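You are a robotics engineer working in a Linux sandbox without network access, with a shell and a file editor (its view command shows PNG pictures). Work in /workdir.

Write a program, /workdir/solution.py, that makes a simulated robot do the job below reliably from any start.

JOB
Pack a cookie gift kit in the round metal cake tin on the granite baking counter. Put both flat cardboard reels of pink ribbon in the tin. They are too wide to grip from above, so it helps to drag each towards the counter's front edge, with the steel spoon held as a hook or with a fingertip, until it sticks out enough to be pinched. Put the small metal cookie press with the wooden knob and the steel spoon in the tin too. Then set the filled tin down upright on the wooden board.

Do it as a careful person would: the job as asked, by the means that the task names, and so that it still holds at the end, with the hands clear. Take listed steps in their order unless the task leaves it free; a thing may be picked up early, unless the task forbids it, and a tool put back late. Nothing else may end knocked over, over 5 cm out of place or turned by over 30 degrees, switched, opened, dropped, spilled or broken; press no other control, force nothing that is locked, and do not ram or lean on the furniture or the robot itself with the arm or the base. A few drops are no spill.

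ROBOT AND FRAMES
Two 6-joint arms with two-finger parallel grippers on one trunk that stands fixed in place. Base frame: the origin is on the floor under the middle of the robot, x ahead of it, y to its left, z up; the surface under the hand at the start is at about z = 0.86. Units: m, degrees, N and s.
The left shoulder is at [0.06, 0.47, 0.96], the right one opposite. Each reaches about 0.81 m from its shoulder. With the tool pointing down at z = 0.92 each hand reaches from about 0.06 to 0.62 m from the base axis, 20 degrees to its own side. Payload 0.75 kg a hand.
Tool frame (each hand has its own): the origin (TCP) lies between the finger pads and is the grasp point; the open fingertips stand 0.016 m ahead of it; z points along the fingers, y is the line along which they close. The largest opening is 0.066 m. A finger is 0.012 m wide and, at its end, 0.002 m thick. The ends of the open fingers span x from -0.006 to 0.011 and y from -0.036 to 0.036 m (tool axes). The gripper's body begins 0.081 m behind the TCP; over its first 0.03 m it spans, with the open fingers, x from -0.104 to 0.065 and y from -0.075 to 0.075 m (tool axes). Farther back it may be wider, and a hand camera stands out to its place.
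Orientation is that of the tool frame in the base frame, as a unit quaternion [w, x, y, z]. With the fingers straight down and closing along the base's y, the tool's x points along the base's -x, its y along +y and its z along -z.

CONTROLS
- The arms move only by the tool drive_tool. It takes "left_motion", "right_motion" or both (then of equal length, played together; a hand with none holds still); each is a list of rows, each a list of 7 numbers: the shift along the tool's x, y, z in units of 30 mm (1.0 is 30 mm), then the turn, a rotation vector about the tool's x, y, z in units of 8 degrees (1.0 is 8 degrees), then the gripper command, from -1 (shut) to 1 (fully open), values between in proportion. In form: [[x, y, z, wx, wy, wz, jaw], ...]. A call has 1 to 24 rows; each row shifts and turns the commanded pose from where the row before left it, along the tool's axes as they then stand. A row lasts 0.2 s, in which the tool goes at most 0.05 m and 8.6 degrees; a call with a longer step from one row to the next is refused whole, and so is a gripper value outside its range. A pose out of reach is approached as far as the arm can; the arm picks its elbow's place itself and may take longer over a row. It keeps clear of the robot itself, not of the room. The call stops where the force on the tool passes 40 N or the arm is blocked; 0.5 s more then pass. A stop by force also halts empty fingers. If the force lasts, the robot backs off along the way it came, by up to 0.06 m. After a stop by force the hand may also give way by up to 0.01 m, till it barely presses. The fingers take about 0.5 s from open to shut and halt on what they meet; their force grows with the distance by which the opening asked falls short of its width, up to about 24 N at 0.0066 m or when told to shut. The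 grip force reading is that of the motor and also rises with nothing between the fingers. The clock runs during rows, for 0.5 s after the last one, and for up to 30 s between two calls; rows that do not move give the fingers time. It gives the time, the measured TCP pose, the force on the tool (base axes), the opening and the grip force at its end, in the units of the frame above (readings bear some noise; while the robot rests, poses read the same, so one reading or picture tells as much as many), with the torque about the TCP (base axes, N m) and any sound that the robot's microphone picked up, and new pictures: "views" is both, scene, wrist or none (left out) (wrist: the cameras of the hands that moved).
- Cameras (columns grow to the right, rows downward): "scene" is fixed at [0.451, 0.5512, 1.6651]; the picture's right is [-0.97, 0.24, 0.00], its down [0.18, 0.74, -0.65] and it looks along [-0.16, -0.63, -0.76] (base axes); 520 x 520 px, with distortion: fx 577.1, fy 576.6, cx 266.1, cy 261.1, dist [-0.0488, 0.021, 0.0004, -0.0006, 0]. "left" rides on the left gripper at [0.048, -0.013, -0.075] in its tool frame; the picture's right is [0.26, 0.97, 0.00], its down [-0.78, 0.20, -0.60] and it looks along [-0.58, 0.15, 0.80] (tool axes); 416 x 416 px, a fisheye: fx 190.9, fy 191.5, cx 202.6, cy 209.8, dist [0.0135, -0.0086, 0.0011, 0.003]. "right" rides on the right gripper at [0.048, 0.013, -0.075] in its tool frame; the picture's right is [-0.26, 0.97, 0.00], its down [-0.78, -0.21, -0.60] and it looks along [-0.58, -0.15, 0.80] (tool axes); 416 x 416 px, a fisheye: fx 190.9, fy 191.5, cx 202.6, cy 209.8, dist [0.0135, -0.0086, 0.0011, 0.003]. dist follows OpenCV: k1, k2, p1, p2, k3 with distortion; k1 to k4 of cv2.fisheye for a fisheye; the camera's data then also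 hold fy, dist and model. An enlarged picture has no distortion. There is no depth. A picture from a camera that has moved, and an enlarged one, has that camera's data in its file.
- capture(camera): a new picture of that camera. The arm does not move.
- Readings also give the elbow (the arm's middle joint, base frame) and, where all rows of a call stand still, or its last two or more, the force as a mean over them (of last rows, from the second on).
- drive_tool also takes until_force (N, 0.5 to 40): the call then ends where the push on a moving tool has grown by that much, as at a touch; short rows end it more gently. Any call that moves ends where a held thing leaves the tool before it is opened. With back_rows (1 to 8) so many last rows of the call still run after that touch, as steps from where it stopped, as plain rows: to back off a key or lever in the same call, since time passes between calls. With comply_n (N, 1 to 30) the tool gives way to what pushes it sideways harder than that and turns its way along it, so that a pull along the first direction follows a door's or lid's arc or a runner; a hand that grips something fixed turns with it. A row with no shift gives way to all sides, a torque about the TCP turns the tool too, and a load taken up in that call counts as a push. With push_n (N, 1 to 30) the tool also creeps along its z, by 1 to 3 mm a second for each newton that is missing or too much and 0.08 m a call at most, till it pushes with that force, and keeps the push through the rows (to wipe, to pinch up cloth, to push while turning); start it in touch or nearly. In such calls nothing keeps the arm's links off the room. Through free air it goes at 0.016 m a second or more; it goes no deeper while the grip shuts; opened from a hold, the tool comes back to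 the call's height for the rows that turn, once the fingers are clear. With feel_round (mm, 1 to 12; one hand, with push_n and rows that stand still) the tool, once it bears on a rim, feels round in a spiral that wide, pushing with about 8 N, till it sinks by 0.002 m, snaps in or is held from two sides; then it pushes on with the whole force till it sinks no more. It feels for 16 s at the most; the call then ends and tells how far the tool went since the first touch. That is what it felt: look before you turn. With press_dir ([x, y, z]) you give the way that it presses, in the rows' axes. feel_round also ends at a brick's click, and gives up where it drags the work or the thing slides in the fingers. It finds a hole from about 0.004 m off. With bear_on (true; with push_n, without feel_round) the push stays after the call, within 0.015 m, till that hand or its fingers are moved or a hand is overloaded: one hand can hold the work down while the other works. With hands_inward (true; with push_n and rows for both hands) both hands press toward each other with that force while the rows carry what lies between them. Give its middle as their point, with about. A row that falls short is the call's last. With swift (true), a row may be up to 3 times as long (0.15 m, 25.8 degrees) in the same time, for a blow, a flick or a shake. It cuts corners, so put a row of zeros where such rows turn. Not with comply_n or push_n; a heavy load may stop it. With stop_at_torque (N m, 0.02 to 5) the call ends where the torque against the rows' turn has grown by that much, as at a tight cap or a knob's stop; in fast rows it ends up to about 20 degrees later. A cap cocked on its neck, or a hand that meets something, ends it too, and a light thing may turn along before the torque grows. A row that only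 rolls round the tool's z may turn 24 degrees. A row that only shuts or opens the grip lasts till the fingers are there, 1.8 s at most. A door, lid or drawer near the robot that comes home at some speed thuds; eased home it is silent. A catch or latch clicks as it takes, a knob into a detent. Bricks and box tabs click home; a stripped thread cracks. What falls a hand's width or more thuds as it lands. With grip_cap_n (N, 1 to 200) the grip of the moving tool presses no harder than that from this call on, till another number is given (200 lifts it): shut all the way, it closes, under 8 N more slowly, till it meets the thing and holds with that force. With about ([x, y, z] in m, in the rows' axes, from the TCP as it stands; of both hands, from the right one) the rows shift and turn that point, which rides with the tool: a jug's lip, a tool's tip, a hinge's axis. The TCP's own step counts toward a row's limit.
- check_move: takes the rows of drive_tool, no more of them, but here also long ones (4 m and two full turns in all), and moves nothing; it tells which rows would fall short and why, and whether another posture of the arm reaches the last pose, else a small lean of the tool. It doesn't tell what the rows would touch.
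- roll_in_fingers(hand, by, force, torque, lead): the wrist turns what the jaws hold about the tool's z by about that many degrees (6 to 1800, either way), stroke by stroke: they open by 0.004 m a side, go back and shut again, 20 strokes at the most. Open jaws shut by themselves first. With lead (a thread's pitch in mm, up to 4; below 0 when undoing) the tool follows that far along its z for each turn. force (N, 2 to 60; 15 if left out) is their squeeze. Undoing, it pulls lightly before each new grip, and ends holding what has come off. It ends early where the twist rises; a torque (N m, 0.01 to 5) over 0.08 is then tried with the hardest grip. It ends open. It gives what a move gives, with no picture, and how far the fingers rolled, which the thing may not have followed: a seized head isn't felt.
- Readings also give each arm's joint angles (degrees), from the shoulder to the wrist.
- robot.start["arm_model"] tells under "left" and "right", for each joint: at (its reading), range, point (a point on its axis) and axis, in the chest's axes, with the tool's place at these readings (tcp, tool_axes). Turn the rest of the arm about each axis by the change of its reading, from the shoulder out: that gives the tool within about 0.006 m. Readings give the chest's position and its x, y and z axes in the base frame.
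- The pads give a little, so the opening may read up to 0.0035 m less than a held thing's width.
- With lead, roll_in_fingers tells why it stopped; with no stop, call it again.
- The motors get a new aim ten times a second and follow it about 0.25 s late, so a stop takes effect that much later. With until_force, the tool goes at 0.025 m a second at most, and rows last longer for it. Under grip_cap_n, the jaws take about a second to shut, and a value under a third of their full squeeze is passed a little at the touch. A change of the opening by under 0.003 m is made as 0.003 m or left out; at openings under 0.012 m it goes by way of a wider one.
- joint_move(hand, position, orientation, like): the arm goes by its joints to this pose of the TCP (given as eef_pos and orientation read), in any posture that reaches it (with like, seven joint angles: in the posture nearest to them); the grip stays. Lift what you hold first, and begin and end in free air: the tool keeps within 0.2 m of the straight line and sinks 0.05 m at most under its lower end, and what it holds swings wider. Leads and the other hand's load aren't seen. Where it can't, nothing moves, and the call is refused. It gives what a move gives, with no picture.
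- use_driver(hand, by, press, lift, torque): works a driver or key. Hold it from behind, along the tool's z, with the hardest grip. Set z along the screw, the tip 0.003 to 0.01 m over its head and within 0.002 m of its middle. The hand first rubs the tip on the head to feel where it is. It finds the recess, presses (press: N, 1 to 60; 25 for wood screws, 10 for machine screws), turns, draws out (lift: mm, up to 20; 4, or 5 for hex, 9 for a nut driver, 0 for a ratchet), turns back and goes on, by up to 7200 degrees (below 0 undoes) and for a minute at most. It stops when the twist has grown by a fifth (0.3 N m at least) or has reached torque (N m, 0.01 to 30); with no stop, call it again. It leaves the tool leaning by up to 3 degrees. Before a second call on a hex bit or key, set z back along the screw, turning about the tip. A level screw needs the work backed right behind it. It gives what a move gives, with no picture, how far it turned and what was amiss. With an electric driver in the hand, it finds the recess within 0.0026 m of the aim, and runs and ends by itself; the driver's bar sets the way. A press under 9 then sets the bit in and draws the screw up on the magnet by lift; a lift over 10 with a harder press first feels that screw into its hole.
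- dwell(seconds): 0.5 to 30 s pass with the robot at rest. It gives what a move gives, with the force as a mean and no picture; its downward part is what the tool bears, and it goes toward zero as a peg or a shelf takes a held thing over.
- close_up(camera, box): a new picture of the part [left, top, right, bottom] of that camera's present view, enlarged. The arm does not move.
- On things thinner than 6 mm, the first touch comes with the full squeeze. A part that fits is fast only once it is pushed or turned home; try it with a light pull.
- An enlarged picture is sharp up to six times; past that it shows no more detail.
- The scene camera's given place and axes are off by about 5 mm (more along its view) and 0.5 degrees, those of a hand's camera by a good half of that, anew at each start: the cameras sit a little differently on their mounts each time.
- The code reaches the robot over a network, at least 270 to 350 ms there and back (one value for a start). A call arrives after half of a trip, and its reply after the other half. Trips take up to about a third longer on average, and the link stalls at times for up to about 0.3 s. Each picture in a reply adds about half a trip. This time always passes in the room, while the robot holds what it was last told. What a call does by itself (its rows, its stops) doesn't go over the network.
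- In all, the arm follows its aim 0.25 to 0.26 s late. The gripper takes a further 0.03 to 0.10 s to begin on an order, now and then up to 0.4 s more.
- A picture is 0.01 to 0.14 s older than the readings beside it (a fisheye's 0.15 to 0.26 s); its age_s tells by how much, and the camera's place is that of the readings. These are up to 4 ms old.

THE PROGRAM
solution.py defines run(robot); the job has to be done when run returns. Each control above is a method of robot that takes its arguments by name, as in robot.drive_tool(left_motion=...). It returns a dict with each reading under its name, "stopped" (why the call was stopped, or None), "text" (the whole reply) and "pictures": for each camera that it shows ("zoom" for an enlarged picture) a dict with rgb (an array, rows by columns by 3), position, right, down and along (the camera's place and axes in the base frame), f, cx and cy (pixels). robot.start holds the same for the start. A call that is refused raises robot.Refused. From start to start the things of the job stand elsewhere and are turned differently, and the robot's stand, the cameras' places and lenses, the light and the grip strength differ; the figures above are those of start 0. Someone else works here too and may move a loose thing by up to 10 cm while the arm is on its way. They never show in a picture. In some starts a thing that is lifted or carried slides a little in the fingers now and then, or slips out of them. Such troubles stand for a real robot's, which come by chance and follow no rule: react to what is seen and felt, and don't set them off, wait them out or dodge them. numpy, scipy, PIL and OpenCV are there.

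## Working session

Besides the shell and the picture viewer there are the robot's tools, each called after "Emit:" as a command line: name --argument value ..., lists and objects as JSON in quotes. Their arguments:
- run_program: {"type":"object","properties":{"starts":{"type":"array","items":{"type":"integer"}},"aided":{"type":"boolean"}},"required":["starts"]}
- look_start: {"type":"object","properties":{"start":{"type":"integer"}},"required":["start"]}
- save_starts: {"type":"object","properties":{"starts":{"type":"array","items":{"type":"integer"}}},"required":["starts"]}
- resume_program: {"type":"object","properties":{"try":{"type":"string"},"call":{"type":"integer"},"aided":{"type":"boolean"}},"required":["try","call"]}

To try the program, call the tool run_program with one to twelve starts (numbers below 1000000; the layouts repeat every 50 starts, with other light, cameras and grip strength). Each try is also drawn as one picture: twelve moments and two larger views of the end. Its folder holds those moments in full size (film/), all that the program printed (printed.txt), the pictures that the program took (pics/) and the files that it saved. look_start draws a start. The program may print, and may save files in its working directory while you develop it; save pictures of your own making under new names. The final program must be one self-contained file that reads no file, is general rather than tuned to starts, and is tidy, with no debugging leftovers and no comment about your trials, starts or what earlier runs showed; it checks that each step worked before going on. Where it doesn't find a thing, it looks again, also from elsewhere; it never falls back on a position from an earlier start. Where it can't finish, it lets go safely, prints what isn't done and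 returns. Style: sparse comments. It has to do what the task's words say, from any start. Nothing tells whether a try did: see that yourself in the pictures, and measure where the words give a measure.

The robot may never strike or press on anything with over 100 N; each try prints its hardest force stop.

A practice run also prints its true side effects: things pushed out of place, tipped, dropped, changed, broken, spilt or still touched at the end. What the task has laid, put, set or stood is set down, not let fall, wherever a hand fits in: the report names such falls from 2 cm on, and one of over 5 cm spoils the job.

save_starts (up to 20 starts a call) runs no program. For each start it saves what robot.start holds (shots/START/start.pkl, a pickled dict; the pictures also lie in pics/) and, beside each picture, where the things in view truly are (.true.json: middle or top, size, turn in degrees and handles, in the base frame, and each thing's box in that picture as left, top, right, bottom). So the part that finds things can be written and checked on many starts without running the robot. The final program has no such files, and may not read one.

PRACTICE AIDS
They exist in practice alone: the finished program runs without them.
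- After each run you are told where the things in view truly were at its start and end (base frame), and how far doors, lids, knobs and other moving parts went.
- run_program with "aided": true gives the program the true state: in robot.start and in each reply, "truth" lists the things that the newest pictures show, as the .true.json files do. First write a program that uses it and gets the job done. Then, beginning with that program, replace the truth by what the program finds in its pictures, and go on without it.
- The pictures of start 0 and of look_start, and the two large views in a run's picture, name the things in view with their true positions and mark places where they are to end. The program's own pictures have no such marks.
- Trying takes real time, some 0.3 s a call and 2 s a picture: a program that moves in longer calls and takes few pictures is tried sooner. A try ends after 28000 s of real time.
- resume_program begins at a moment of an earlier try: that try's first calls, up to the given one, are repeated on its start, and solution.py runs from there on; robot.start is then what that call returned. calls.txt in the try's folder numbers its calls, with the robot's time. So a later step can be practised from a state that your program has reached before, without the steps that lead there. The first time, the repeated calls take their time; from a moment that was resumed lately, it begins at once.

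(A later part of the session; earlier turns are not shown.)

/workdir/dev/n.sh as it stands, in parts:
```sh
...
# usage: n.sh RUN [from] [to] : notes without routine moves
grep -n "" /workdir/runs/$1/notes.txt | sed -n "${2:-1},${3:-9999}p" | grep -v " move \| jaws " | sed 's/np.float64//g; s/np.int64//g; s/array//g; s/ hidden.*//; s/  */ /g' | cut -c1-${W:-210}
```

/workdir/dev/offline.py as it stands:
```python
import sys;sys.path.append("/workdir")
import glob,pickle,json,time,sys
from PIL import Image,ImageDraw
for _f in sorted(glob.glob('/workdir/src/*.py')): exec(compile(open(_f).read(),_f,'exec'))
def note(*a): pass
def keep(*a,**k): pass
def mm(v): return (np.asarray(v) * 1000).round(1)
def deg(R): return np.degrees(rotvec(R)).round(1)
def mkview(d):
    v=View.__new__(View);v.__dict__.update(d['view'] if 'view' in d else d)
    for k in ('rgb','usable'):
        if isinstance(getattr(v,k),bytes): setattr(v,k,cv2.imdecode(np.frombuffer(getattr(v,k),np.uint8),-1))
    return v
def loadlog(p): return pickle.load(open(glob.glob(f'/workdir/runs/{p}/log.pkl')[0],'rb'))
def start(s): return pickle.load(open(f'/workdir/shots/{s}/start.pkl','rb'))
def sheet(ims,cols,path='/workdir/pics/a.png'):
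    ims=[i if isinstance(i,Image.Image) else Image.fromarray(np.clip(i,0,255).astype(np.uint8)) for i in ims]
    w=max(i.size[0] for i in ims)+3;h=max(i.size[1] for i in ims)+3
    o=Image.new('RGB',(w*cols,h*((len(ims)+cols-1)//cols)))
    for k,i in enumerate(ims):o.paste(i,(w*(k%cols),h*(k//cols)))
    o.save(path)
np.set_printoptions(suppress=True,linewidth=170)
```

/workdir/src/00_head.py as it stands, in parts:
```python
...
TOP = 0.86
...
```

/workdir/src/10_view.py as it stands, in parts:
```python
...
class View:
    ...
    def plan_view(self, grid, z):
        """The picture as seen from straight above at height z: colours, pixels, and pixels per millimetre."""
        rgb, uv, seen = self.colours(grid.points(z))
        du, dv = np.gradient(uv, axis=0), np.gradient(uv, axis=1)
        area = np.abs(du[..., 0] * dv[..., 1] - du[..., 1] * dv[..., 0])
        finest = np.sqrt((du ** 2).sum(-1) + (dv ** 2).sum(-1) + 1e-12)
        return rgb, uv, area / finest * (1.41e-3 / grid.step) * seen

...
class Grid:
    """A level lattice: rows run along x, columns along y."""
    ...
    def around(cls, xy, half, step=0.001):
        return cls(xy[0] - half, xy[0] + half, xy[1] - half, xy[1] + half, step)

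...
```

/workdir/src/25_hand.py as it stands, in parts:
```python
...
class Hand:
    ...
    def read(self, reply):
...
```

Emit:
run_program --starts '[24,28,29,30,31,32]' --aided true

```text
start 24: the program ran to its end; ended at 457 s after 219 calls; force stops 0; side effects: none; picture: runs/018_start24/film.png
truly, at the start (base frame, m): ribbon reel middle [0.29, -0.077, 0.871], turned 115.0 degrees; round cake tin middle [0.468, -0.163, 0.89], turned -174.0 degrees; ribbon reel middle [0.3, -0.229, 0.871], turned -71.0 degrees; star cookie press middle [0.393, 0.02, 0.88], turned 90.0 degrees; table spoon middle [0.3, 0.07, 0.863], turned 180.0 degrees; wooden spice board middle [0.45, 0.16, 0.866], turned -180.0 degrees; dish of apricot glaze middle [0.37, -0.37, 0.873], turned 90.0 degrees; stand mixer bowl middle [0.49, 0.33, 0.954], turned -90.0 degrees; stand mixer whisk middle [0.49, 0.35, 0.947], turned to 0.0 degrees (shut 0.0, open 360.0); stand mixer tilt head middle [0.548, 0.35, 1.15], turned to -0.0 degrees (shut 0.0, open 55.0); kitchen scale tare button middle [0.604, -0.025, 0.879], slid to -0.0 (shut 0.0, open 0.002); plain layer gateau middle [0.65, -0.33, 0.978], turned 90.0 degrees; icing turntable plate middle [0.65, -0.33, 0.946], turned to 0.0 degrees (shut 0.0, open 360.0); baking counter second drawer middle [0.408, -0.26, 0.716], slid to 0.0 (shut 0.0, open 0.38); pastry brush middle [0.37, -0.5, 0.866], turned 180.0 degrees; stand mixer speed dial middle [0.64, 0.294, 1.01], turned to 0.0 degrees (shut 0.0, open 120.0)
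truly, at the end (base frame, m): ribbon reel middle [0.469, 0.133, 0.886], turned 162.0 degrees; round cake tin middle [0.43, 0.145, 0.902], turned -147.0 degrees; ribbon reel middle [0.42, 0.188, 0.886], turned 12.0 degrees; star cookie press middle [0.394, 0.122, 0.895], turned -121.0 degrees; table spoon middle [0.46, 0.133, 0.921], turned 129.0 degrees; wooden spice board middle [0.45, 0.16, 0.866], turned -180.0 degrees; dish of apricot glaze middle [0.37, -0.37, 0.873], turned 90.0 degrees; pastry brush middle [0.37, -0.5, 0.866], turned 180.0 degrees; stand mixer bowl middle [0.49, 0.33, 0.954], turned -90.0 degrees
truly, parts that move: stand mixer whisk turns from 0 (shut) to 360 (open) degrees: 0 at the start, 0 to 0 on the way, 0 at the end; stand mixer tilt head turns from 0 (shut) to 55 (open) degrees: -0 at the start, -0 to -0 on the way, -0 at the end; kitchen scale tare button slides from 0 (shut) to 2 (open) mm: -0 at the start, -0 to -0 on the way, -0 at the end; icing turntable plate turns from 0 (shut) to 360 (open) degrees: 0 at the start, 0 to 0 on the way, 0 at the end; baking counter second drawer slides from 0 (shut) to 380 (open) mm: 0 at the start, 0 to 0 on the way, 0 at the end; stand mixer speed dial turns from 0 (shut) to 120 (open) degrees: 0 at the start, 0 to 0 on the way, 0 at the end; baking counter first drawer slides from 0 (shut) to 380 (open) mm: 0 at the start, 0 to 0 on the way, 0 at the end; tart shell iron lid turns from 0 (shut) to 100 (open) degrees: -0 at the start, -0 to -0 on the way, -0 at the end
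Done.

start 28: the program ran to its end; ended at 413 s after 197 calls; force stops 0; side effects: none; picture: runs/018_start28/film.png
truly, at the start (base frame, m): ribbon reel middle [0.356, -0.008, 0.871], turned -170.0 degrees; round cake tin middle [0.493, -0.196, 0.89], turned -92.0 degrees; ribbon reel middle [0.315, -0.208, 0.871], turned -21.0 degrees; star cookie press middle [0.502, -0.007, 0.88], turned 137.0 degrees; table spoon middle [0.35, 0.07, 0.863], turned -180.0 degrees; wooden spice board middle [0.5, 0.16, 0.866], turned -180.0 degrees; dish of apricot glaze middle [0.42, -0.37, 0.873], turned 90.0 degrees; stand mixer bowl middle [0.54, 0.331, 0.954], turned -90.0 degrees; stand mixer whisk middle [0.54, 0.35, 0.947], turned to 0.0 degrees (shut 0.0, open 360.0); pastry brush middle [0.42, -0.5, 0.866], turned -180.0 degrees; baking counter second drawer middle [0.458, -0.26, 0.716], slid to 0.0 (shut 0.0, open 0.38); stand mixer tilt head middle [0.597, 0.35, 1.15], turned to -0.0 degrees (shut 0.0, open 55.0); plain layer gateau middle [0.7, -0.33, 0.978], turned 90.0 degrees; icing turntable plate middle [0.7, -0.33, 0.946], turned to 0.0 degrees (shut 0.0, open 360.0)
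truly, at the end (base frame, m): ribbon reel middle [0.473, 0.117, 0.886], turned -33.0 degrees; round cake tin middle [0.485, 0.16, 0.902], turned -22.0 degrees; ribbon reel middle [0.523, 0.172, 0.886], turned 72.0 degrees; star cookie press middle [0.455, 0.198, 0.895], turned -149.0 degrees; table spoon middle [0.532, 0.171, 0.924], turned -152.0 degrees; wooden spice board middle [0.5, 0.16, 0.866], turned -180.0 degrees; dish of apricot glaze middle [0.42, -0.37, 0.873], turned 90.0 degrees
truly, parts that move: stand mixer whisk turns from 0 (shut) to 360 (open) degrees: 0 at the start, 0 to 0 on the way, 0 at the end; baking counter second drawer slides from 0 (shut) to 380 (open) mm: 0 at the start, 0 to 0 on the way, 0 at the end; stand mixer tilt head turns from 0 (shut) to 55 (open) degrees: -0 at the start, -0 to -0 on the way, -0 at the end; icing turntable plate turns from 0 (shut) to 360 (open) degrees: 0 at the start, 0 to 0 on the way, 0 at the end; baking counter first drawer slides from 0 (shut) to 380 (open) mm: 0 at the start, 0 to 0 on the way, 0 at the end; stand mixer speed dial turns from 0 (shut) to 120 (open) degrees: 0 at the start, 0 to 0 on the way, 0 at the end; tart shell iron lid turns from 0 (shut) to 100 (open) degrees: -0 at the start, -0 to -0 on the way, -0 at the end; kitchen scale tare button slides from 0 (shut) to 2 (open) mm: -0 at the start, -0 to -0 on the way, -0 at the end
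Done.

start 29: the program ran to its end; ended at 425 s after 211 calls; force stops 0; side effects: none; picture: runs/018_start29/film.png
truly, at the start (base frame, m): ribbon reel middle [0.262, -0.011, 0.871], turned 160.0 degrees; round cake tin middle [0.48, -0.13, 0.89], turned 90.0 degrees; ribbon reel middle [0.309, -0.253, 0.871], turned -13.0 degrees; star cookie press middle [0.441, 0.024, 0.88], turned 93.0 degrees; table spoon middle [0.3, 0.07, 0.863], turned 180.0 degrees; wooden spice board middle [0.45, 0.16, 0.866], turned -180.0 degrees; dish of apricot glaze middle [0.37, -0.37, 0.873], turned 90.0 degrees; stand mixer bowl middle [0.49, 0.33, 0.954], turned -90.0 degrees; stand mixer whisk middle [0.49, 0.35, 0.947], turned to 0.0 degrees (shut 0.0, open 360.0); stand mixer tilt head middle [0.548, 0.35, 1.15], turned to -0.0 degrees (shut 0.0, open 55.0); plain layer gateau middle [0.65, -0.33, 0.978], turned 90.0 degrees; kitchen scale tare button middle [0.604, -0.025, 0.879], slid to -0.0 (shut 0.0, open 0.002); icing turntable plate middle [0.65, -0.33, 0.946], turned to 0.0 degrees (shut 0.0, open 360.0); pastry brush middle [0.37, -0.5, 0.866], turned 180.0 degrees; baking counter second drawer middle [0.408, -0.26, 0.716], slid to 0.0 (shut 0.0, open 0.38); stand mixer speed dial middle [0.64, 0.294, 1.01], turned to 0.0 degrees (shut 0.0, open 120.0)
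truly, at the end (base frame, m): ribbon reel middle [0.46, 0.161, 0.886], turned -112.0 degrees; round cake tin middle [0.42, 0.146, 0.902], turned 147.0 degrees; ribbon reel middle [0.39, 0.181, 0.886], turned 89.0 degrees; star cookie press middle [0.4, 0.105, 0.895], turned -84.0 degrees; table spoon middle [0.443, 0.136, 0.92], turned 149.0 degrees; wooden spice board middle [0.45, 0.16, 0.866], turned 180.0 degrees; dish of apricot glaze middle [0.37, -0.37, 0.873], turned 90.0 degrees; pastry brush middle [0.37, -0.5, 0.866], turned 180.0 degrees; stand mixer whisk middle [0.49, 0.35, 0.947], turned to 0.0 degrees (shut 0.0, open 360.0); stand mixer bowl middle [0.49, 0.33, 0.954], turned -90.0 degrees
truly, parts that move: stand mixer whisk turns from 0 (shut) to 360 (open) degrees: 0 at the start, 0 to 0 on the way, 0 at the end; stand mixer tilt head turns from 0 (shut) to 55 (open) degrees: -0 at the start, -0 to -0 on the way, -0 at the end; kitchen scale tare button slides from 0 (shut) to 2 (open) mm: -0 at the start, -0 to -0 on the way, -0 at the end; icing turntable plate turns from 0 (shut) to 360 (open) degrees: 0 at the start, 0 to 0 on the way, 0 at the end; baking counter second drawer slides from 0 (shut) to 380 (open) mm: 0 at the start, 0 to 0 on the way, 0 at the end; stand mixer speed dial turns from 0 (shut) to 120 (open) degrees: 0 at the start, 0 to 0 on the way, 0 at the end; baking counter first drawer slides from 0 (shut) to 380 (open) mm: 0 at the start, 0 to 0 on the way, 0 at the end; tart shell iron lid turns from 0 (shut) to 100 (open) degrees: -0 at the start, -0 to -0 on the way, -0 at the end
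Done.

start 30: the program ran to its end; ended at 438 s after 210 calls; force stops 0; side effects: none; picture: runs/018_start30/film.png
truly, at the start (base frame, m): ribbon reel middle [0.298, -0.098, 0.871], turned -78.0 degrees; round cake tin middle [0.48, -0.13, 0.89], turned 90.0 degrees; ribbon reel middle [0.269, -0.213, 0.871], turned 77.0 degrees; star cookie press middle [0.393, 0.02, 0.88], turned 90.0 degrees; table spoon middle [0.267, 0.212, 0.863], turned -82.0 degrees; wooden spice board middle [0.45, 0.16, 0.866], turned -180.0 degrees; dish of apricot glaze middle [0.37, -0.37, 0.873], turned 90.0 degrees; stand mixer bowl middle [0.49, 0.33, 0.954], turned -90.0 degrees; stand mixer whisk middle [0.49, 0.35, 0.947], turned to 0.0 degrees (shut 0.0, open 360.0); stand mixer tilt head middle [0.548, 0.35, 1.15], turned to -0.0 degrees (shut 0.0, open 55.0); kitchen scale tare button middle [0.604, -0.025, 0.879], slid to -0.0 (shut 0.0, open 0.002); stand mixer speed dial middle [0.64, 0.294, 1.01], turned to 0.0 degrees (shut 0.0, open 120.0); stand mixer middle [0.538, 0.35, 0.977], turned -90.0 degrees; baking counter second drawer middle [0.408, -0.26, 0.716], slid to 0.0 (shut 0.0, open 0.38)
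truly, at the end (base frame, m): ribbon reel middle [0.399, 0.179, 0.886], turned 30.0 degrees; round cake tin middle [0.431, 0.147, 0.902], turned 148.0 degrees; ribbon reel middle [0.471, 0.155, 0.886], turned 158.0 degrees; star cookie press middle [0.407, 0.102, 0.895], turned -88.0 degrees; table spoon middle [0.456, 0.134, 0.921], turned 151.0 degrees; wooden spice board middle [0.45, 0.16, 0.866], turned 180.0 degrees; dish of apricot glaze middle [0.37, -0.37, 0.873], turned 90.0 degrees; pastry brush middle [0.37, -0.5, 0.866], turned 180.0 degrees; stand mixer bowl middle [0.49, 0.33, 0.954], turned -90.0 degrees; stand mixer whisk middle [0.49, 0.35, 0.947], turned to 0.0 degrees (shut 0.0, open 360.0)
truly, parts that move: stand mixer whisk turns from 0 (shut) to 360 (open) degrees: 0 at the start, 0 to 0 on the way, 0 at the end; stand mixer tilt head turns from 0 (shut) to 55 (open) degrees: -0 at the start, -0 to -0 on the way, -0 at the end; kitchen scale tare button slides from 0 (shut) to 2 (open) mm: -0 at the start, -0 to -0 on the way, -0 at the end; stand mixer speed dial turns from 0 (shut) to 120 (open) degrees: 0 at the start, 0 to 0 on the way, 0 at the end; baking counter second drawer slides from 0 (shut) to 380 (open) mm: 0 at the start, 0 to 0 on the way, 0 at the end; baking counter first drawer slides from 0 (shut) to 380 (open) mm: 0 at the start, 0 to 0 on the way, 0 at the end; icing turntable plate turns from 0 (shut) to 360 (open) degrees: 0 at the start, 0 to 0 on the way, 0 at the end; tart shell iron lid turns from 0 (shut) to 100 (open) degrees: -0 at the start, -0 to -0 on the way, -0 at the end
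Done.

start 31: the program ran to its end; ended at 427 s after 207 calls; force stops 0; side effects: none; picture: runs/018_start31/film.png
truly, at the start (base frame, m): ribbon reel middle [0.286, -0.018, 0.871], turned 177.0 degrees; round cake tin middle [0.48, -0.13, 0.89], turned 90.0 degrees; ribbon reel middle [0.315, -0.237, 0.871], turned -44.0 degrees; star cookie press middle [0.441, 0.012, 0.88], turned -167.0 degrees; table spoon middle [0.3, 0.07, 0.863], turned 180.0 degrees; wooden spice board middle [0.45, 0.16, 0.866], turned -180.0 degrees; dish of apricot glaze middle [0.37, -0.37, 0.873], turned 90.0 degrees; stand mixer bowl middle [0.49, 0.33, 0.954], turned -90.0 degrees; stand mixer whisk middle [0.49, 0.35, 0.947], turned to 0.0 degrees (shut 0.0, open 360.0); stand mixer tilt head middle [0.548, 0.35, 1.15], turned to -0.0 degrees (shut 0.0, open 55.0); pastry brush middle [0.37, -0.5, 0.866], turned 180.0 degrees; kitchen scale tare button middle [0.604, -0.025, 0.879], slid to -0.0 (shut 0.0, open 0.002); plain layer gateau middle [0.65, -0.33, 0.978], turned 90.0 degrees; baking counter second drawer middle [0.408, -0.26, 0.716], slid to 0.0 (shut 0.0, open 0.38); icing turntable plate middle [0.65, -0.33, 0.946], turned to 0.0 degrees (shut 0.0, open 360.0); stand mixer speed dial middle [0.64, 0.294, 1.01], turned to 0.0 degrees (shut 0.0, open 120.0)
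truly, at the end (base frame, m): ribbon reel middle [0.467, 0.155, 0.886], turned -104.0 degrees; round cake tin middle [0.429, 0.146, 0.902], turned 145.0 degrees; ribbon reel middle [0.399, 0.179, 0.886], turned 60.0 degrees; star cookie press middle [0.409, 0.101, 0.895], turned 33.0 degrees; table spoon middle [0.455, 0.134, 0.921], turned 148.0 degrees; wooden spice board middle [0.45, 0.16, 0.866], turned -180.0 degrees; dish of apricot glaze middle [0.37, -0.37, 0.873], turned 90.0 degrees; pastry brush middle [0.37, -0.5, 0.866], turned 180.0 degrees; stand mixer bowl middle [0.49, 0.33, 0.954], turned -90.0 degrees
truly, parts that move: stand mixer whisk turns from 0 (shut) to 360 (open) degrees: 0 at the start, 0 to 0 on the way, 0 at the end; stand mixer tilt head turns from 0 (shut) to 55 (open) degrees: -0 at the start, -0 to -0 on the way, -0 at the end; kitchen scale tare button slides from 0 (shut) to 2 (open) mm: -0 at the start, -0 to -0 on the way, -0 at the end; baking counter second drawer slides from 0 (shut) to 380 (open) mm: 0 at the start, 0 to 0 on the way, 0 at the end; icing turntable plate turns from 0 (shut) to 360 (open) degrees: 0 at the start, 0 to 0 on the way, 0 at the end; stand mixer speed dial turns from 0 (shut) to 120 (open) degrees: 0 at the start, 0 to 0 on the way, 0 at the end; baking counter first drawer slides from 0 (shut) to 380 (open) mm: 0 at the start, 0 to 0 on the way, 0 at the end; tart shell iron lid turns from 0 (shut) to 100 (open) degrees: -0 at the start, -0 to -0 on the way, -0 at the end
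Done.

start 32: the program ran to its end; ended at 485 s after 228 calls; force stops 0; side effects: none; picture: runs/018_start32/film.png
truly, at the start (base frame, m): ribbon reel middle [0.267, -0.029, 0.871], turned 3.0 degrees; round cake tin middle [0.48, -0.13, 0.89], turned 90.0 degrees; ribbon reel middle [0.326, -0.175, 0.871], turned 56.0 degrees; star cookie press middle [0.397, 0.003, 0.88], turned 104.0 degrees; table spoon middle [0.292, 0.118, 0.863], turned -89.0 degrees; wooden spice board middle [0.447, 0.148, 0.866], turned 180.0 degrees; dish of apricot glaze middle [0.37, -0.37, 0.873], turned 90.0 degrees; stand mixer bowl middle [0.49, 0.33, 0.954], turned -90.0 degrees; stand mixer whisk middle [0.49, 0.35, 0.947], turned to 0.0 degrees (shut 0.0, open 360.0); stand mixer tilt head middle [0.548, 0.35, 1.15], turned to -0.0 degrees (shut 0.0, open 55.0); pastry brush middle [0.37, -0.5, 0.866], turned 180.0 degrees; plain layer gateau middle [0.65, -0.33, 0.978], turned 90.0 degrees; baking counter second drawer middle [0.408, -0.26, 0.716], slid to 0.0 (shut 0.0, open 0.38); icing turntable plate middle [0.65, -0.33, 0.946], turned to 0.0 degrees (shut 0.0, open 360.0); kitchen scale tare button middle [0.604, -0.025, 0.879], slid to -0.0 (shut 0.0, open 0.002); stand mixer speed dial middle [0.64, 0.294, 1.01], turned to 0.0 degrees (shut 0.0, open 120.0)
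truly, at the end (base frame, m): ribbon reel middle [0.475, 0.143, 0.886], turned 95.0 degrees; round cake tin middle [0.43, 0.135, 0.902], turned 149.0 degrees; ribbon reel middle [0.405, 0.165, 0.886], turned 157.0 degrees; star cookie press middle [0.4, 0.095, 0.895], turned -71.0 degrees; table spoon middle [0.419, 0.104, 0.921], turned 109.0 degrees; wooden spice board middle [0.447, 0.148, 0.866], turned 180.0 degrees; dish of apricot glaze middle [0.37, -0.37, 0.873], turned 90.0 degrees; pastry brush middle [0.37, -0.5, 0.866], turned 180.0 degrees; stand mixer bowl middle [0.49, 0.33, 0.954], turned -90.0 degrees; stand mixer whisk middle [0.49, 0.35, 0.947], turned to 0.0 degrees (shut 0.0, open 360.0)
truly, parts that move: stand mixer whisk turns from 0 (shut) to 360 (open) degrees: 0 at the start, 0 to 0 on the way, 0 at the end; stand mixer tilt head turns from 0 (shut) to 55 (open) degrees: -0 at the start, -0 to -0 on the way, -0 at the end; baking counter second drawer slides from 0 (shut) to 380 (open) mm: 0 at the start, 0 to 0 on the way, 0 at the end; icing turntable plate turns from 0 (shut) to 360 (open) degrees: 0 at the start, 0 to 0 on the way, 0 at the end; kitchen scale tare button slides from 0 (shut) to 2 (open) mm: -0 at the start, -0 to -0 on the way, -0 at the end; stand mixer speed dial turns from 0 (shut) to 120 (open) degrees: 0 at the start, 0 to 0 on the way, 0 at the end; baking counter first drawer slides from 0 (shut) to 380 (open) mm: 0 at the start, 0 to 0 on the way, 0 at the end; tart shell iron lid turns from 0 (shut) to 100 (open) degrees: -0 at the start, -0 to -0 on the way, -0 at the end
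the reel has moved
the spoon is not in the fingers
Done.
```

```bash
cd /workdir && grep -n -E "MOVED|TROUBLE|STOPPED" runs/018_*/notes.txt | cut -c1-200; grep -n "=====" runs/018_start32/notes.txt
```

```text
runs/018_start28/notes.txt:49:right STOPPED None [ -2.3 -10.    4.8] 0.066 [('stopped', None), ('time', 71.1), ('right hand out of reach, approached as far as the arm can', "row 4 (row 4: the arm woul
runs/018_start32/notes.txt:83:MOVED the reel has moved
runs/018_start32/notes.txt:214:TROUBLE the spoon is not in the fingers
22:===== both reels in the tin
41:===== both reels in the tin
75:===== both reels in the tin
84:===== both reels in the tin
102:===== both reels in the tin
150:===== the press in the tin
203:===== the spoon in the tin
235:===== the spoon in the tin
269:===== the spoon in the tin
303:===== the tin on the board
```

View /workdir/runs/018_start32/film.png

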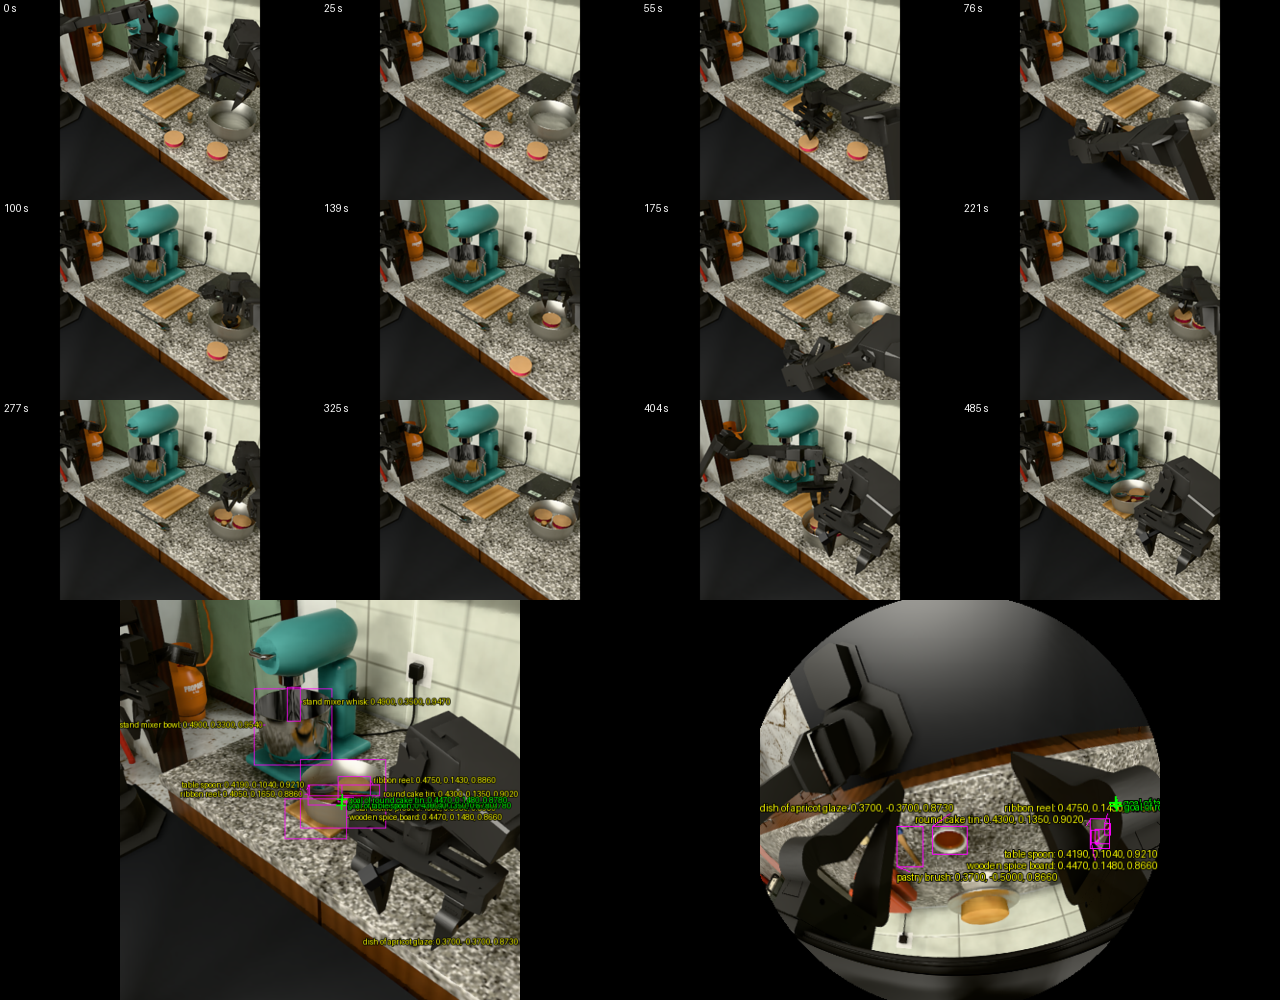

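```bash
cd /workdir && sed -n 203,302p runs/018_start32/notes.txt | sed 's/np.float64//g; s/np.int64//g; s/array//g; s/ hidden.*//; s/  */ /g' | cut -c1-200; cat dev/tr.py dev/show.py
```

```text
===== the spoon in the tin
spoon down right (0.018, -22, 180) 16.0 2.1 [ 0.49 -0.85 -0.21]
spoon right (0.018, -22, 180) 22
right move [0.3032 0.0651 0.9501] err [-2.6 -0.9 1.8] [-0.5 -0.2 -0.6] F [-10.2 -22.3 -3.4] w 0.0657 0.0
right look 28 168 pos [0.2994 0.0628 0.951 ] surprise [-0.7 -2. -0.8] [ 0.2 0.5 -0.4]
 seen spoon [0.3015 0.1145] -89 1.95 gone 1.9
right jaws 0.026 w 0.0258 0.0 pos [0.2993 0.0646 0.9518] F [-2.1 -4.6 2.1]
right move [0.3019 0.0869 0.8917] err [ 0. -1.2 -0.1] [-0.2 0.1 -0.3] F [-11.5 -23.4 0.5] w 0.0258 0.0
right move [0.3018 0.0933 0.877 ] err [ 1.3 -0.1 4.7] [ 0.4 -0.1 0. ] F [-10.5 -26.8 5.5] w 0.0255 0.1
right move [0.3018 0.0933 0.874 ] err [2. 0.7 7.5] [ 0.7 -0.2 -0.1] F [ 6. 6.4 16.1] w 0.0252 0.0
right jaws 0 w 0.0 25.9 pos [0.3038 0.0944 0.8816] F [ -4.9 -12.5 10.1]
TROUBLE the spoon is not in the fingers
right jaws 0.018 w 0.0171 0.1 pos [0.308 0.0948 0.8817] F [ -4.2 -15.2 7. ]
right move [0.3038 0.0944 0.97 ] err [-1.7 -0.2 -8.8] [-0.3 0.1 0.5] F [-1.3 -2.8 -8.6] w 0.0177 0.1
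right jaws 0.066 w 0.066 0.0 pos [0.3023 0.094 0.9629] F [ 4.1 9.1 -4.7]
left jaws 0.066 w 0.066 0.1 pos [0.0978 0.2764 1.1251] F [ 1. 0.2 -0.3]
right move [ 0.1 -0.27 1.12] err [-2.2 -1.6 4.6] [ 1.2 -0.4 0.4] F [ 2.2 10.8 8.5] w 0.066 0.1
left move [0.3 0.15 1.08] err [-1.7 2.4 -1.3] [-0.2 -0. -0.3] F [-9. 10.6 -9.2] w 0.066 0.1
left look 29 124 pos [0.3 0.1517 1.0785] surprise [ 0.3 0.3 -0.2] [-0. -0. 0.]
left move [0.42 0.06 1.06] err [ 0.5 0.6 -0.5] [0.3 0.8 0.3] F [-13.8 16.3 -8. ] w 0.066 0.0
left look 30 102 pos [0.4239 0.0611 1.0593] surprise [ 1.8 1.8 -0.4] [-0.8 0. -0.2]
left move [0.33 0.07 1.08] err [ 3. -1.3 0.4] [-0.2 -0.7 0.2] F [-12.9 19.8 -12.3] w 0.066 0.1
left look 31 142 pos [0.33 0.0662 1.0809] surprise [-2. -2. 0.4] [ 1. -0.1 0.1]
left move [0.1 0.27 1.12] err [-2.1 3.8 -2.1] [-0.9 -0.3 0.1] F [ 2.8 -8.1 5.1] w 0.066 0.0
right move [ 0.36 -0.3 1.08] err [ 5.5 -2.8 -5.8] [ 1. 2. -0.3] F [-12.9 -7.3 -7.7] w 0.066 0.1
right look 32 189 pos [ 0.3638 -0.3014 1.0767] surprise [-3.5 1.2 2.3] [-0.7 -0.2 -0.1]
right move [ 0.47 -0.18 1.06] err [-5.5 4.1 -2.2] [-0.1 0.2 -0.2] F [-15. -12.7 -7.4] w 0.066 0.2
right look 33 158 pos [ 0.4666 -0.1753 1.0569] surprise [ 1.7 0.3 -1.2] [ 0.4 -0.4 0.2]
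right move [ 0.34 -0.08 1.08] err [-1. -2.4 -0.4] [ 0.1 -0.6 -0.2] F [-13.6 -20.9 -13.2] w 0.066 0.0
right RESYNC [ 0.58582488 2.43937157 -3.25079369 -0.29171072 1.90733632 0.83972188]
right look 34 116 pos [ 0.3362 -0.0821 1.0795] surprise [-2.2 -0.1 -0.5] [ 0.1 -0. -0.3]
survey [-0.006 0.231] [('tin', ([ 0.4954, -0.122 ]), 0.09, 0), ('board', ([0.458, 0.155]), 1.54, 0), ('press', ([ 0.4505, -0.1191]), (0.15), 0), ('spoon', ([0.2825, 0.2035]), 1.9, -91), ('reel', ([ 0.
===== the spoon in the tin
carry right (-141.34581220661292, 90, 0) [ 0.35 -0.03] 0
right move [ 0.4769 -0.1688 1.0133] err [-1.7 2.7 3.7] [ 0.3 0.5 -0.2] F [3.8 3.1 7.7] w 0.066 0.1
right look 35 84 pos [ 0.4817 -0.1644 1.0176] surprise [6. 1.7 2.4] [0.1 0.6 0.4]
 seen tin [ 0.4981 -0.1167] 0 0.07 gone 6.0
 seen reel [ 0.5288 -0.1501] 0 0.22 gone 5.3
 seen reel [ 0.5122 -0.0759] 0 0.21 gone 5.7
 seen press [ 0.4512 -0.1177] 0 0.35 gone 4.4
right move [ 0.432 -0.1734 0.962 ] err [ 1.2 0.9 -1.4] [ 0.1 -0. -0.7] F [17.5 14.9 1.5] w 0.066 0.0
right look 36 126 pos [ 0.4317 -0.1729 0.9587] surprise [-0.9 -0.4 -1.9] [ 0.3 0.1 -0. ]
 seen tin [ 0.4955 -0.1219] 0 0.11 gone 5.8
 seen reel [ 0.5136 -0.075 ] 0 0.24 gone 7.3
 seen press [ 0.4512 -0.1175] 0 0.37 gone 5.9
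right jaws 0.024 w 0.024 0.1 pos [ 0.4302 -0.1733 0.9588] F [10.4 8.5 0.7]
right move [ 0.4294 -0.1786 0.947 ] err [-1.4 -0.1 0.1] [-0.3 0.5 -0.1] F [17.6 14.8 1. ] w 0.024 0.0
right move [ 0.4294 -0.1786 0.902 ] err [-0.6 -1.6 0.8] [-0.2 -0.4 -0.1] F [3.1 3.3 6.4] w 0.024 0.0
right jaws 0 w 0.0024 32.8 pos [ 0.4271 -0.1787 0.9018] F [-2.8 -2.1 4.8]
right move [ 0.4279 -0.1798 0.9259] err [-3.8 -2.9 -6.3] [-0.8 0.6 0. ] F [15.8 14.7 -3.3] w 0.0018 33.1
right move [ 0.4279 -0.1798 0.9259] err [-0.2 0.1 -0.1] [-0.2 -0.1 -0.5] F [ -1.8 -2.4 -12.6] w 0.0018 32.5
right look 37 105 pos [ 0.4278 -0.1819 0.9223] surprise [-0. -2.8 -4.1] [ 0.1 0.8 -0.5]
swing (-13, 4, -0.001) 0.72
right move [ 0.2829 -0.0874 0.926 ] err [ 2.3 -0.1 0.6] [ 0.2 -0.4 0.3] F [ -6.6 -12.4 -5.8] w 0.0018 32.8
right move [ 0.2829 -0.0874 0.926 ] err [-0.2 0.9 1.9] [-0.1 -0.1 -0.2] F [ -7.1 -17.2 -5.4] w 0.0018 32.9
right move [ 0.2829 -0.0874 0.926 ] err [-0.9 1.4 0.9] [ 0.1 0.1 -0.2] F [1. 2.7 2.6] w 0.0018 33.6
right move [ 0.2844 -0.0862 0.901 ] err [-3.1 2.9 3.1] [-0.3 -0. -0.1] F [ -9. -16.8 -2.4] w 0.0018 33.3
right jaws 0.024 w 0.0237 0.0 pos [ 0.2826 -0.0834 0.9029] F [-3.3 -6. 2.2]
right move [ 0.2844 -0.0862 0.962 ] err [-1.4 3.1 -1.1] [-0.5 0.3 -0.3] F [-0.2 -1.6 -8.6] w 0.0237 0.0
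right jaws 0.066 w 0.066 0.1 pos [ 0.2833 -0.0835 0.9637] F [-0.8 -2.4 -9. ]
right move [ 0.3545 -0.0635 1.0144] err [-1.8 2.8 0.6] [-0.2 0.3 -0.2] F [-13.6 -20.5 -8.9] w 0.066 0.1
right look 38 88 pos [ 0.3531 -0.0595 1.0184] surprise [-0. 0.7 2.8] [-0.2 -0.9 0.3]
 seen tin [ 0.344 -0.025] 0 0.33 gone 7.8
 seen reel [ 0.3765 -0.0519] 0 0.31 gone 6.8
 seen reel [0.3551 0.02 ] 0 0.32 gone 7.2
 seen press [ 0.2958 -0.0228] 0 0.33 gone 4.5
===== the spoon in the tin
spoon down left (0.018, 0, 0) 3.7 6.7 [ 0.63 0.75 -0.21]
spoon left (0.018, 0, 0) 22
right move [ 0.1 -0.27 1.12] err [-2.9 0.9 0.1] [ 0.5 -0.3 -0.6] F [ 1.7 10.6 7.5] w 0.066 0.0
left move [0.2822 0.1825 0.956 ] err [-1.1 1.2 -2.6] [0.6 1. 0. ] F [-8.2 8.8 -1.2] w 0.066 0.0
left look 39 104 pos [0.2868 0.1833 0.9527] surprise [ 4.8 0.2 -0.2] [0.2 0.7 0.7]
 seen reel [ 0.3741 -0.0497] 0 0.05 gone 3.3
 seen press [ 0.2961 -0.0221] 0 0.04 gone 0.7
 seen spoon [0.2835 0.2035] -90 2.0 gone 1.0
left jaws 0.026 w 0.0261 0.0 pos [0.2875 0.1829 0.9529] F [-6.1 6.8 0.6]
left move [0.2835 0.1825 0.893 ] err [-0.9 0.5 0.4] [ 0.1 0.1 -0.2] F [ 1.1 -0.2 6.2] w 0.0261 0.0
left move [0.2835 0.1825 0.877 ] err [ 0.5 -0.5 2.1] [ 0.4 -0.4 -0.2] F [ 1.9 -2.8 17.6] w 0.0252 0.0
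left jaws 0 w 0.006 32.9 pos [0.2843 0.182 0.8791] F [ 1. -0.9 12. ]
left move [0.2835 0.1825 0.901 ] err [ 0.1 -0.7 -0.6] [-0.1 -0.1 -0.1] F [ -0.4 -1.3 -10. ] w 0.006 32.9
left look 40 123 pos [0.2842 0.1826 0.9003] surprise [ 0.5 1. -0.6] [-0.1 0.1 0.3]
spoon down left (0.018, 0, 0) 3.7 6.7 [ 0.63 0.75 -0.21]
left move [ 0.3223 -0.0042 0.9914] err [ 0.4 1.1 -4.3] [ 0.4 -0.2 0.1] F [-12.5 20.5 -7.3] w 0.006 32.9
left look 41 41 pos [ 0.3253 -0.0051 0.9893] surprise [ 2.8 -1.3 1.5] [-0.4 0.9 -1.1]
 seen tin [ 0.3428 -0.0245] 0 0.24 gone 1.3
 seen reel [ 0.3745 -0.0504] 0 0.25 gone 2.5
left move [ 0.3211 -0.0037 0.9814] err [ 1.1 -1.3 -5.3] [0.8 0.6 0.1] F [ 15.4 -24.2 3.9] w 0.006 32.7
left move [ 0.3211 -0.0037 0.9814] err [-0.3 0.7 0.5] [ 0. -0.4 0. ] F [ 15.3 -24.4 3.4] w 0.006 32.5
left move [ 0.3211 -0.0037 0.9284] err [-0.9 -1.3 6.1] [-0.5 -0.2 -0.4] F [ 0.9 -2.4 5.8] w 0.006 33.3
left move [ 0.3211 -0.0037 0.9284] err [-0.3 0.5 0.6] [0. 0.2 0.2] F [ 0.3 -2. 4.8] w 0.006 33.1
left move [ 0.3211 -0.0037 0.9174] err [ 0.6 -0.3 4.7] [-0.3 -0.1 0.3] F [ 8.3 -10.7 16.9] w 0.006 33.1
left jaws 0.022 w 0.0219 0.1 pos [ 0.3205 -0.0034 0.916 ] F [-0.7 1. 4.3]
left move [ 0.3211 -0.0037 0.9914] err [ 0.4 -0.4 -8.6] [ 0.5 -0. 0. ] F [-8.2 13.2 -6.7] w 0.0219 0.1
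left jaws 0.066 w 0.066 0.1 pos [ 0.3214 -0.0044 0.9846] F [-8.6 13.7 -7.3]
left move [0.2848 0.0225 1.0334] err [-1.1 0.5 -3.6] [-0.3 0.2 0.1] F [ 7.4 -18.9 5.5] w 0.066 0.0
left look 42 75 pos [0.2789 0.0225 1.0277] surprise [-4.7 -1. -1.7] [ 0.1 -0.9 0.1]
 seen tin [ 0.3423 -0.0249] 0 0.21 gone 0.7
 seen reel [ 0.3746 -0.0531] 0 0.16 gone 2.7
 seen press [ 0.2938 -0.0226] 0 0.23 gone 2.0
 spoon in tin 0.67 54
exec(open('/workdir/dev/offline.py').read())
L=loadlog(sys.argv[1]); names=sys.argv[2].split(',')
for k in (map(int,sys.argv[3:]) if len(sys.argv)>3 else range(len(L))):
    t=L[k].get('truth') or []
    print(k,[(x['name'].split()[-1],x['centre'],x.get('yaw'),x.get('tilt')) for x in t if any(n in x['name'] for n in names)])
exec(open('/workdir/dev/offline.py').read())
L=loadlog(sys.argv[1]); ims=[]
for k in map(int,sys.argv[2:]):
    v=mkview(L[k]); im=v.rgb.copy()
    c,_=cv2.findContours(v.usable,cv2.RETR_LIST,cv2.CHAIN_APPROX_NONE); cv2.drawContours(im,c,-1,(0,255,0),1)
    cv2.putText(im,str(k),(3,14),0,0.5,(255,255,0)); ims.append(im)
sheet(ims,min(4,len(ims)))
```

```bash
cd /workdir && cat dev/offline.py; sed -n 244,300p runs/017_start26/notes.txt | grep -E "look|seen spoon" | cut -c1-110; python3 dev/tr.py 017_start26 spoon,board 1 2 3 30 31 32 33 34 35 36 | cut -c1-200
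```

```text
import sys;sys.path.append("/workdir")
import glob,pickle,json,time,sys
from PIL import Image,ImageDraw
for _f in sorted(glob.glob('/workdir/src/*.py')): exec(compile(open(_f).read(),_f,'exec'))
def note(*a): pass
def keep(*a,**k): pass
def mm(v): return (np.asarray(v) * 1000).round(1)
def deg(R): return np.degrees(rotvec(R)).round(1)
def mkview(d):
    v=View.__new__(View);v.__dict__.update(d['view'] if 'view' in d else d)
    for k in ('rgb','usable'):
        if isinstance(getattr(v,k),bytes): setattr(v,k,cv2.imdecode(np.frombuffer(getattr(v,k),np.uint8),-1))
    return v
def loadlog(p): return pickle.load(open(glob.glob(f'/workdir/runs/{p}/log.pkl')[0],'rb'))
def start(s): return pickle.load(open(f'/workdir/shots/{s}/start.pkl','rb'))
def sheet(ims,cols,path='/workdir/pics/a.png'):
    ims=[i if isinstance(i,Image.Image) else Image.fromarray(np.clip(i,0,255).astype(np.uint8)) for i in ims]
    w=max(i.size[0] for i in ims)+3;h=max(i.size[1] for i in ims)+3
    o=Image.new('RGB',(w*cols,h*((len(ims)+cols-1)//cols)))
    for k,i in enumerate(ims):o.paste(i,(w*(k%cols),h*(k//cols)))
    o.save(path)
np.set_printoptions(suppress=True,linewidth=170)
left look 33 171 pos [0.3069 0.0766 0.9494] surprise [-0.5 -0.9  0.4] [0.1 0.2 0.1] hidden [ 2.6 -8.4 -0.7] [-
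  seen spoon [0.3156 0.1081] -112 1.59 gone 18.8
left look 34 161 pos [0.2985 0.0602 0.9504] surprise [ 0.  0. -0.] [ 0.1  0.1 -0. ] hidden [ 2.5 -8.4 -0.7] [-
left look 35 168 pos [0.3208 0.1393 1.0258] surprise [0.2 0.5 0.5] [-0.2  0.   0.1] hidden [ 3.5 -7.9  2.4] [-
  seen spoon [0.3226 0.1277] -106 1.93 gone 20.8
left look 36 168 pos [0.3085 0.0775 0.9492] surprise [-0.1 -0.6 -0.4] [ 0.1 -0.1 -0.1] hidden [ 2.6 -8.4 -0.8]
left look 37 169 pos [0.3283 0.1586 1.0246] surprise [0.1 0.5 0.5] [-0.1  0.1  0.1] hidden [ 3.6 -7.9  2.4] [-
  seen spoon [0.3262 0.1444] -107 1.8 gone 17.0
left look 38 179 pos [0.3141 0.0947 0.9505] surprise [-0.1 -0.4 -0.2] [ 0.1  0.  -0.1] hidden [ 2.6 -8.4 -0.6]
  seen spoon [0.3216 0.1239] -106 1.76 gone 21.0
left look 39 165 pos [0.3074 0.0741 0.9487] surprise [-0.1 -0.1  0.2] [ 0.  -0.   0.1] hidden [ 2.5 -8.4 -0.5]
  seen spoon [0.3156 0.1081] -111 1.57 gone 16.9
left look 40 148 pos [0.2976 0.0609 0.9497] surprise [-0.   0.  -0.2] [-0. -0. -0.] hidden [ 2.4 -8.4 -0.7] [-
  seen spoon [0.318  0.1134] -110 1.47 gone 5.9
left look 41 195 pos [0.3114 0.0951 0.8998] surprise [ 0.2  1.4 -0.8] [-0.2 -0.2 -0.1] hidden [ 2.6 -7.6 -1.6]
left look 42 100 pos [ 0.4028 -0.0846  0.9906] surprise [ 0.3 -0.1 -0.9] [-0.   0.   0.2] hidden [ 5.8 -4.7  4
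1 [('spoon', [0.316, 0.134, 0.863], -107.0, 1), ('board', [0.5, 0.21, 0.866], -180.0, 0)]
2 [('spoon', [0.316, 0.134, 0.863], -107.0, 1), ('board', [0.5, 0.21, 0.866], -180.0, 0)]
3 [('spoon', [0.316, 0.134, 0.863], -107.0, 1), ('board', [0.5, 0.21, 0.866], -180.0, 0)]
30 [('spoon', [0.316, 0.134, 0.863], -107.0, 1), ('board', [0.5, 0.21, 0.866], -180.0, 0)]
31 [('spoon', [0.316, 0.134, 0.863], -107.0, 1), ('board', [0.5, 0.21, 0.866], -180.0, 0)]
32 [('spoon', [0.316, 0.134, 0.863], -107.0, 1), ('board', [0.5, 0.21, 0.866], -180.0, 0)]
33 [('spoon', [0.316, 0.134, 0.863], -107.0, 1), ('board', [0.5, 0.21, 0.866], -180.0, 0)]
34 [('spoon', [0.316, 0.134, 0.863], -107.0, 1), ('board', [0.5, 0.21, 0.866], -180.0, 0)]
35 [('spoon', [0.316, 0.134, 0.863], -107.0, 1), ('board', [0.5, 0.21, 0.866], -180.0, 0)]
36 [('spoon', [0.316, 0.134, 0.863], -107.0, 1), ('board', [0.5, 0.21, 0.866], -180.0, 0)]
```

```bash
cd /workdir && cat > dev/t1.py <<'E'
exec(open('/workdir/dev/offline.py').read())
L=loadlog('017_start26'); ims=[]
for k in (33,34,35,36,37,38,39,40):
    v=mkview(L[k]); g=Grid.around((0.323,0.13),0.13)
    rgb,_,det=v.plan_view(g,TOP+0.004); rgb=rgb*np.where(det>0.3,1,0.4)[...,None]
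    ims.append(cv2.resize(np.clip(rgb,0,255).astype(np.uint8)[::-1,::-1],None,fx=1.3,fy=1.3))
sheet(ims,4)
E
python3 dev/t1.py
```

```text
(no output)
```

View /workdir/pics/a.png

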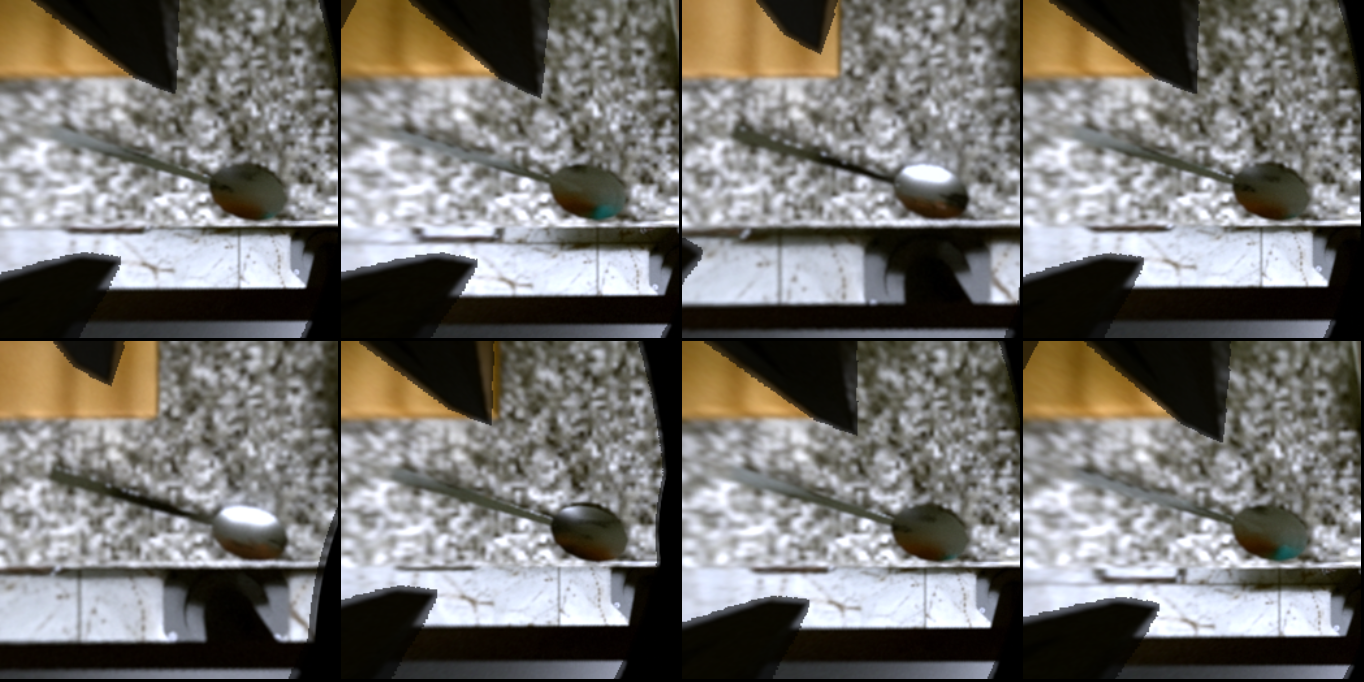

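```bash
cd /workdir && cat dev/bs.py; cat dev/state.py; ls runs | tr '\n' ' '; du -sh runs; df -h /workdir | tail -1
```

```text
exec(open('/workdir/dev/bench.py').read())
import re
rows=[]
for run,k,v,T in cases(sys.argv[1]):
    if not v.located: continue
    line=[l for l in open(f'/workdir/runs/{run}/notes.txt') if l.startswith('survey')][0]
    edge=np.poly1d([float(x) for x in re.search(r'\[(.*?)\]',line).group(1).split()])
    sp=T.get('spoon',[None])[0]; tin=T.get('tin',[None])[0]; pr=T.get('press',[None])[0]
    if sp is None or sp['z']>0.87: continue
    vis=v.colours((at(sp['xy'],TOP)+spoon_outline()@turn(UP,sp['yaw']).T)[:,None])[2].mean()
    if vis<0.5: continue
    f=find_spoon(v,edge,at(tin['xy'],TOP) if tin else np.array([2,2,TOP]),pr and Thing(pr['xy']))
    if f: rows.append((run,k,round(vis,2),round(f[0].sure,2),round(1000*apart(f[0].xy,sp['xy'])),round(wrap(f[0].yaw-sp["yaw"])),round(float(f[0].bowl),2)))
bad=[r for r in rows if r[4]>12 or abs(r[5])>8]
print(len(rows),'good sure',np.percentile([r[3] for r in rows if r not in bad],[5,25,50,75,95]).round(2))
print(sorted(bad,key=lambda r:-r[3])[:16])
print('bowl of good',np.percentile([r[6] for r in rows if r not in bad and r[3]>1.3],[1,5,10,25,50,75,95]).round(2))
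print([r for r in rows if r not in bad and r[3]>1.3 and r[6]<0.1])
exec(open('/workdir/dev/offline.py').read())
class FakeRobot:
    def __init__(s,n): s.start=start(n)
def clutter_from(height):
    c=Clutter.__new__(Clutter); c.grid=Grid(0.1,0.8,-0.6,0.5,0.01); c.height=height
    c.distance=(distance_transform_edt(np.arange(46)>=height[...,None])-0.5)*0.01
    return c
def truth_of(n):
    out={}
    for f in glob.glob(f'/workdir/shots/{n}/pics/*.true.json'):
        for t in json.load(open(f))['things']:
            out.setdefault(t['name'],[])
            if 'centre' in t and not any(apart(t['centre'],u['centre'])<0.01 for u in out[t['name']]): out[t['name']].append(t)
    return out
import re
def job_at(run,k):
    """A Job as it stood at log entry k, with things placed by the truth."""
    n=int(run.split('start')[1]); L=loadlog(run); J=Job(FakeRobot(n if n<40 else 0))
    J.clutter=clutter_from([d for d in L if d['tag']=='clutter'][0]['height'])
    line=[l for l in open(f'/workdir/runs/{run}/notes.txt') if l.startswith('survey')][0]
    J.edge=np.poly1d([float(x) for x in re.search(r'\[(.*?)\]',line).group(1).split()])
    return J,L
def put(hand,d):
    hand.q=d['q']; hand.read_p,hand.read_R=d['read']; hand.width=d['width']
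    hand.rest_p=d['pose'][0]-hand.read_p; hand.rest_R=d['pose'][1]@hand.read_R.T
003_start18 004_start18 004_start8 005_start1 005_start2 006_start1 006_start13 006_start16 006_start19 006_start26 006_start7 007_start0 008_start0 009_start0 010_start0 010_start1 010_start2 010_start3 011_start0 011_start1 011_start2 011_start3 012_start2 012_start4 012_start5 012_start6 013_start10 013_start11 013_start12 013_start7 013_start8 013_start9 014_start12 014_start13 014_start14 014_start15 014_start7 014_start8 015_start0 016_start13 016_start14 016_start16 016_start17 016_start18 016_start19 017_start20 017_start21 017_start22 017_start23 017_start24 017_start25 017_start26 017_start27 018_start24 018_start28 018_start29 018_start30 018_start31 018_start32 1.2G	runs
/dev/vda        252G  2.8G   79G   4% /
```

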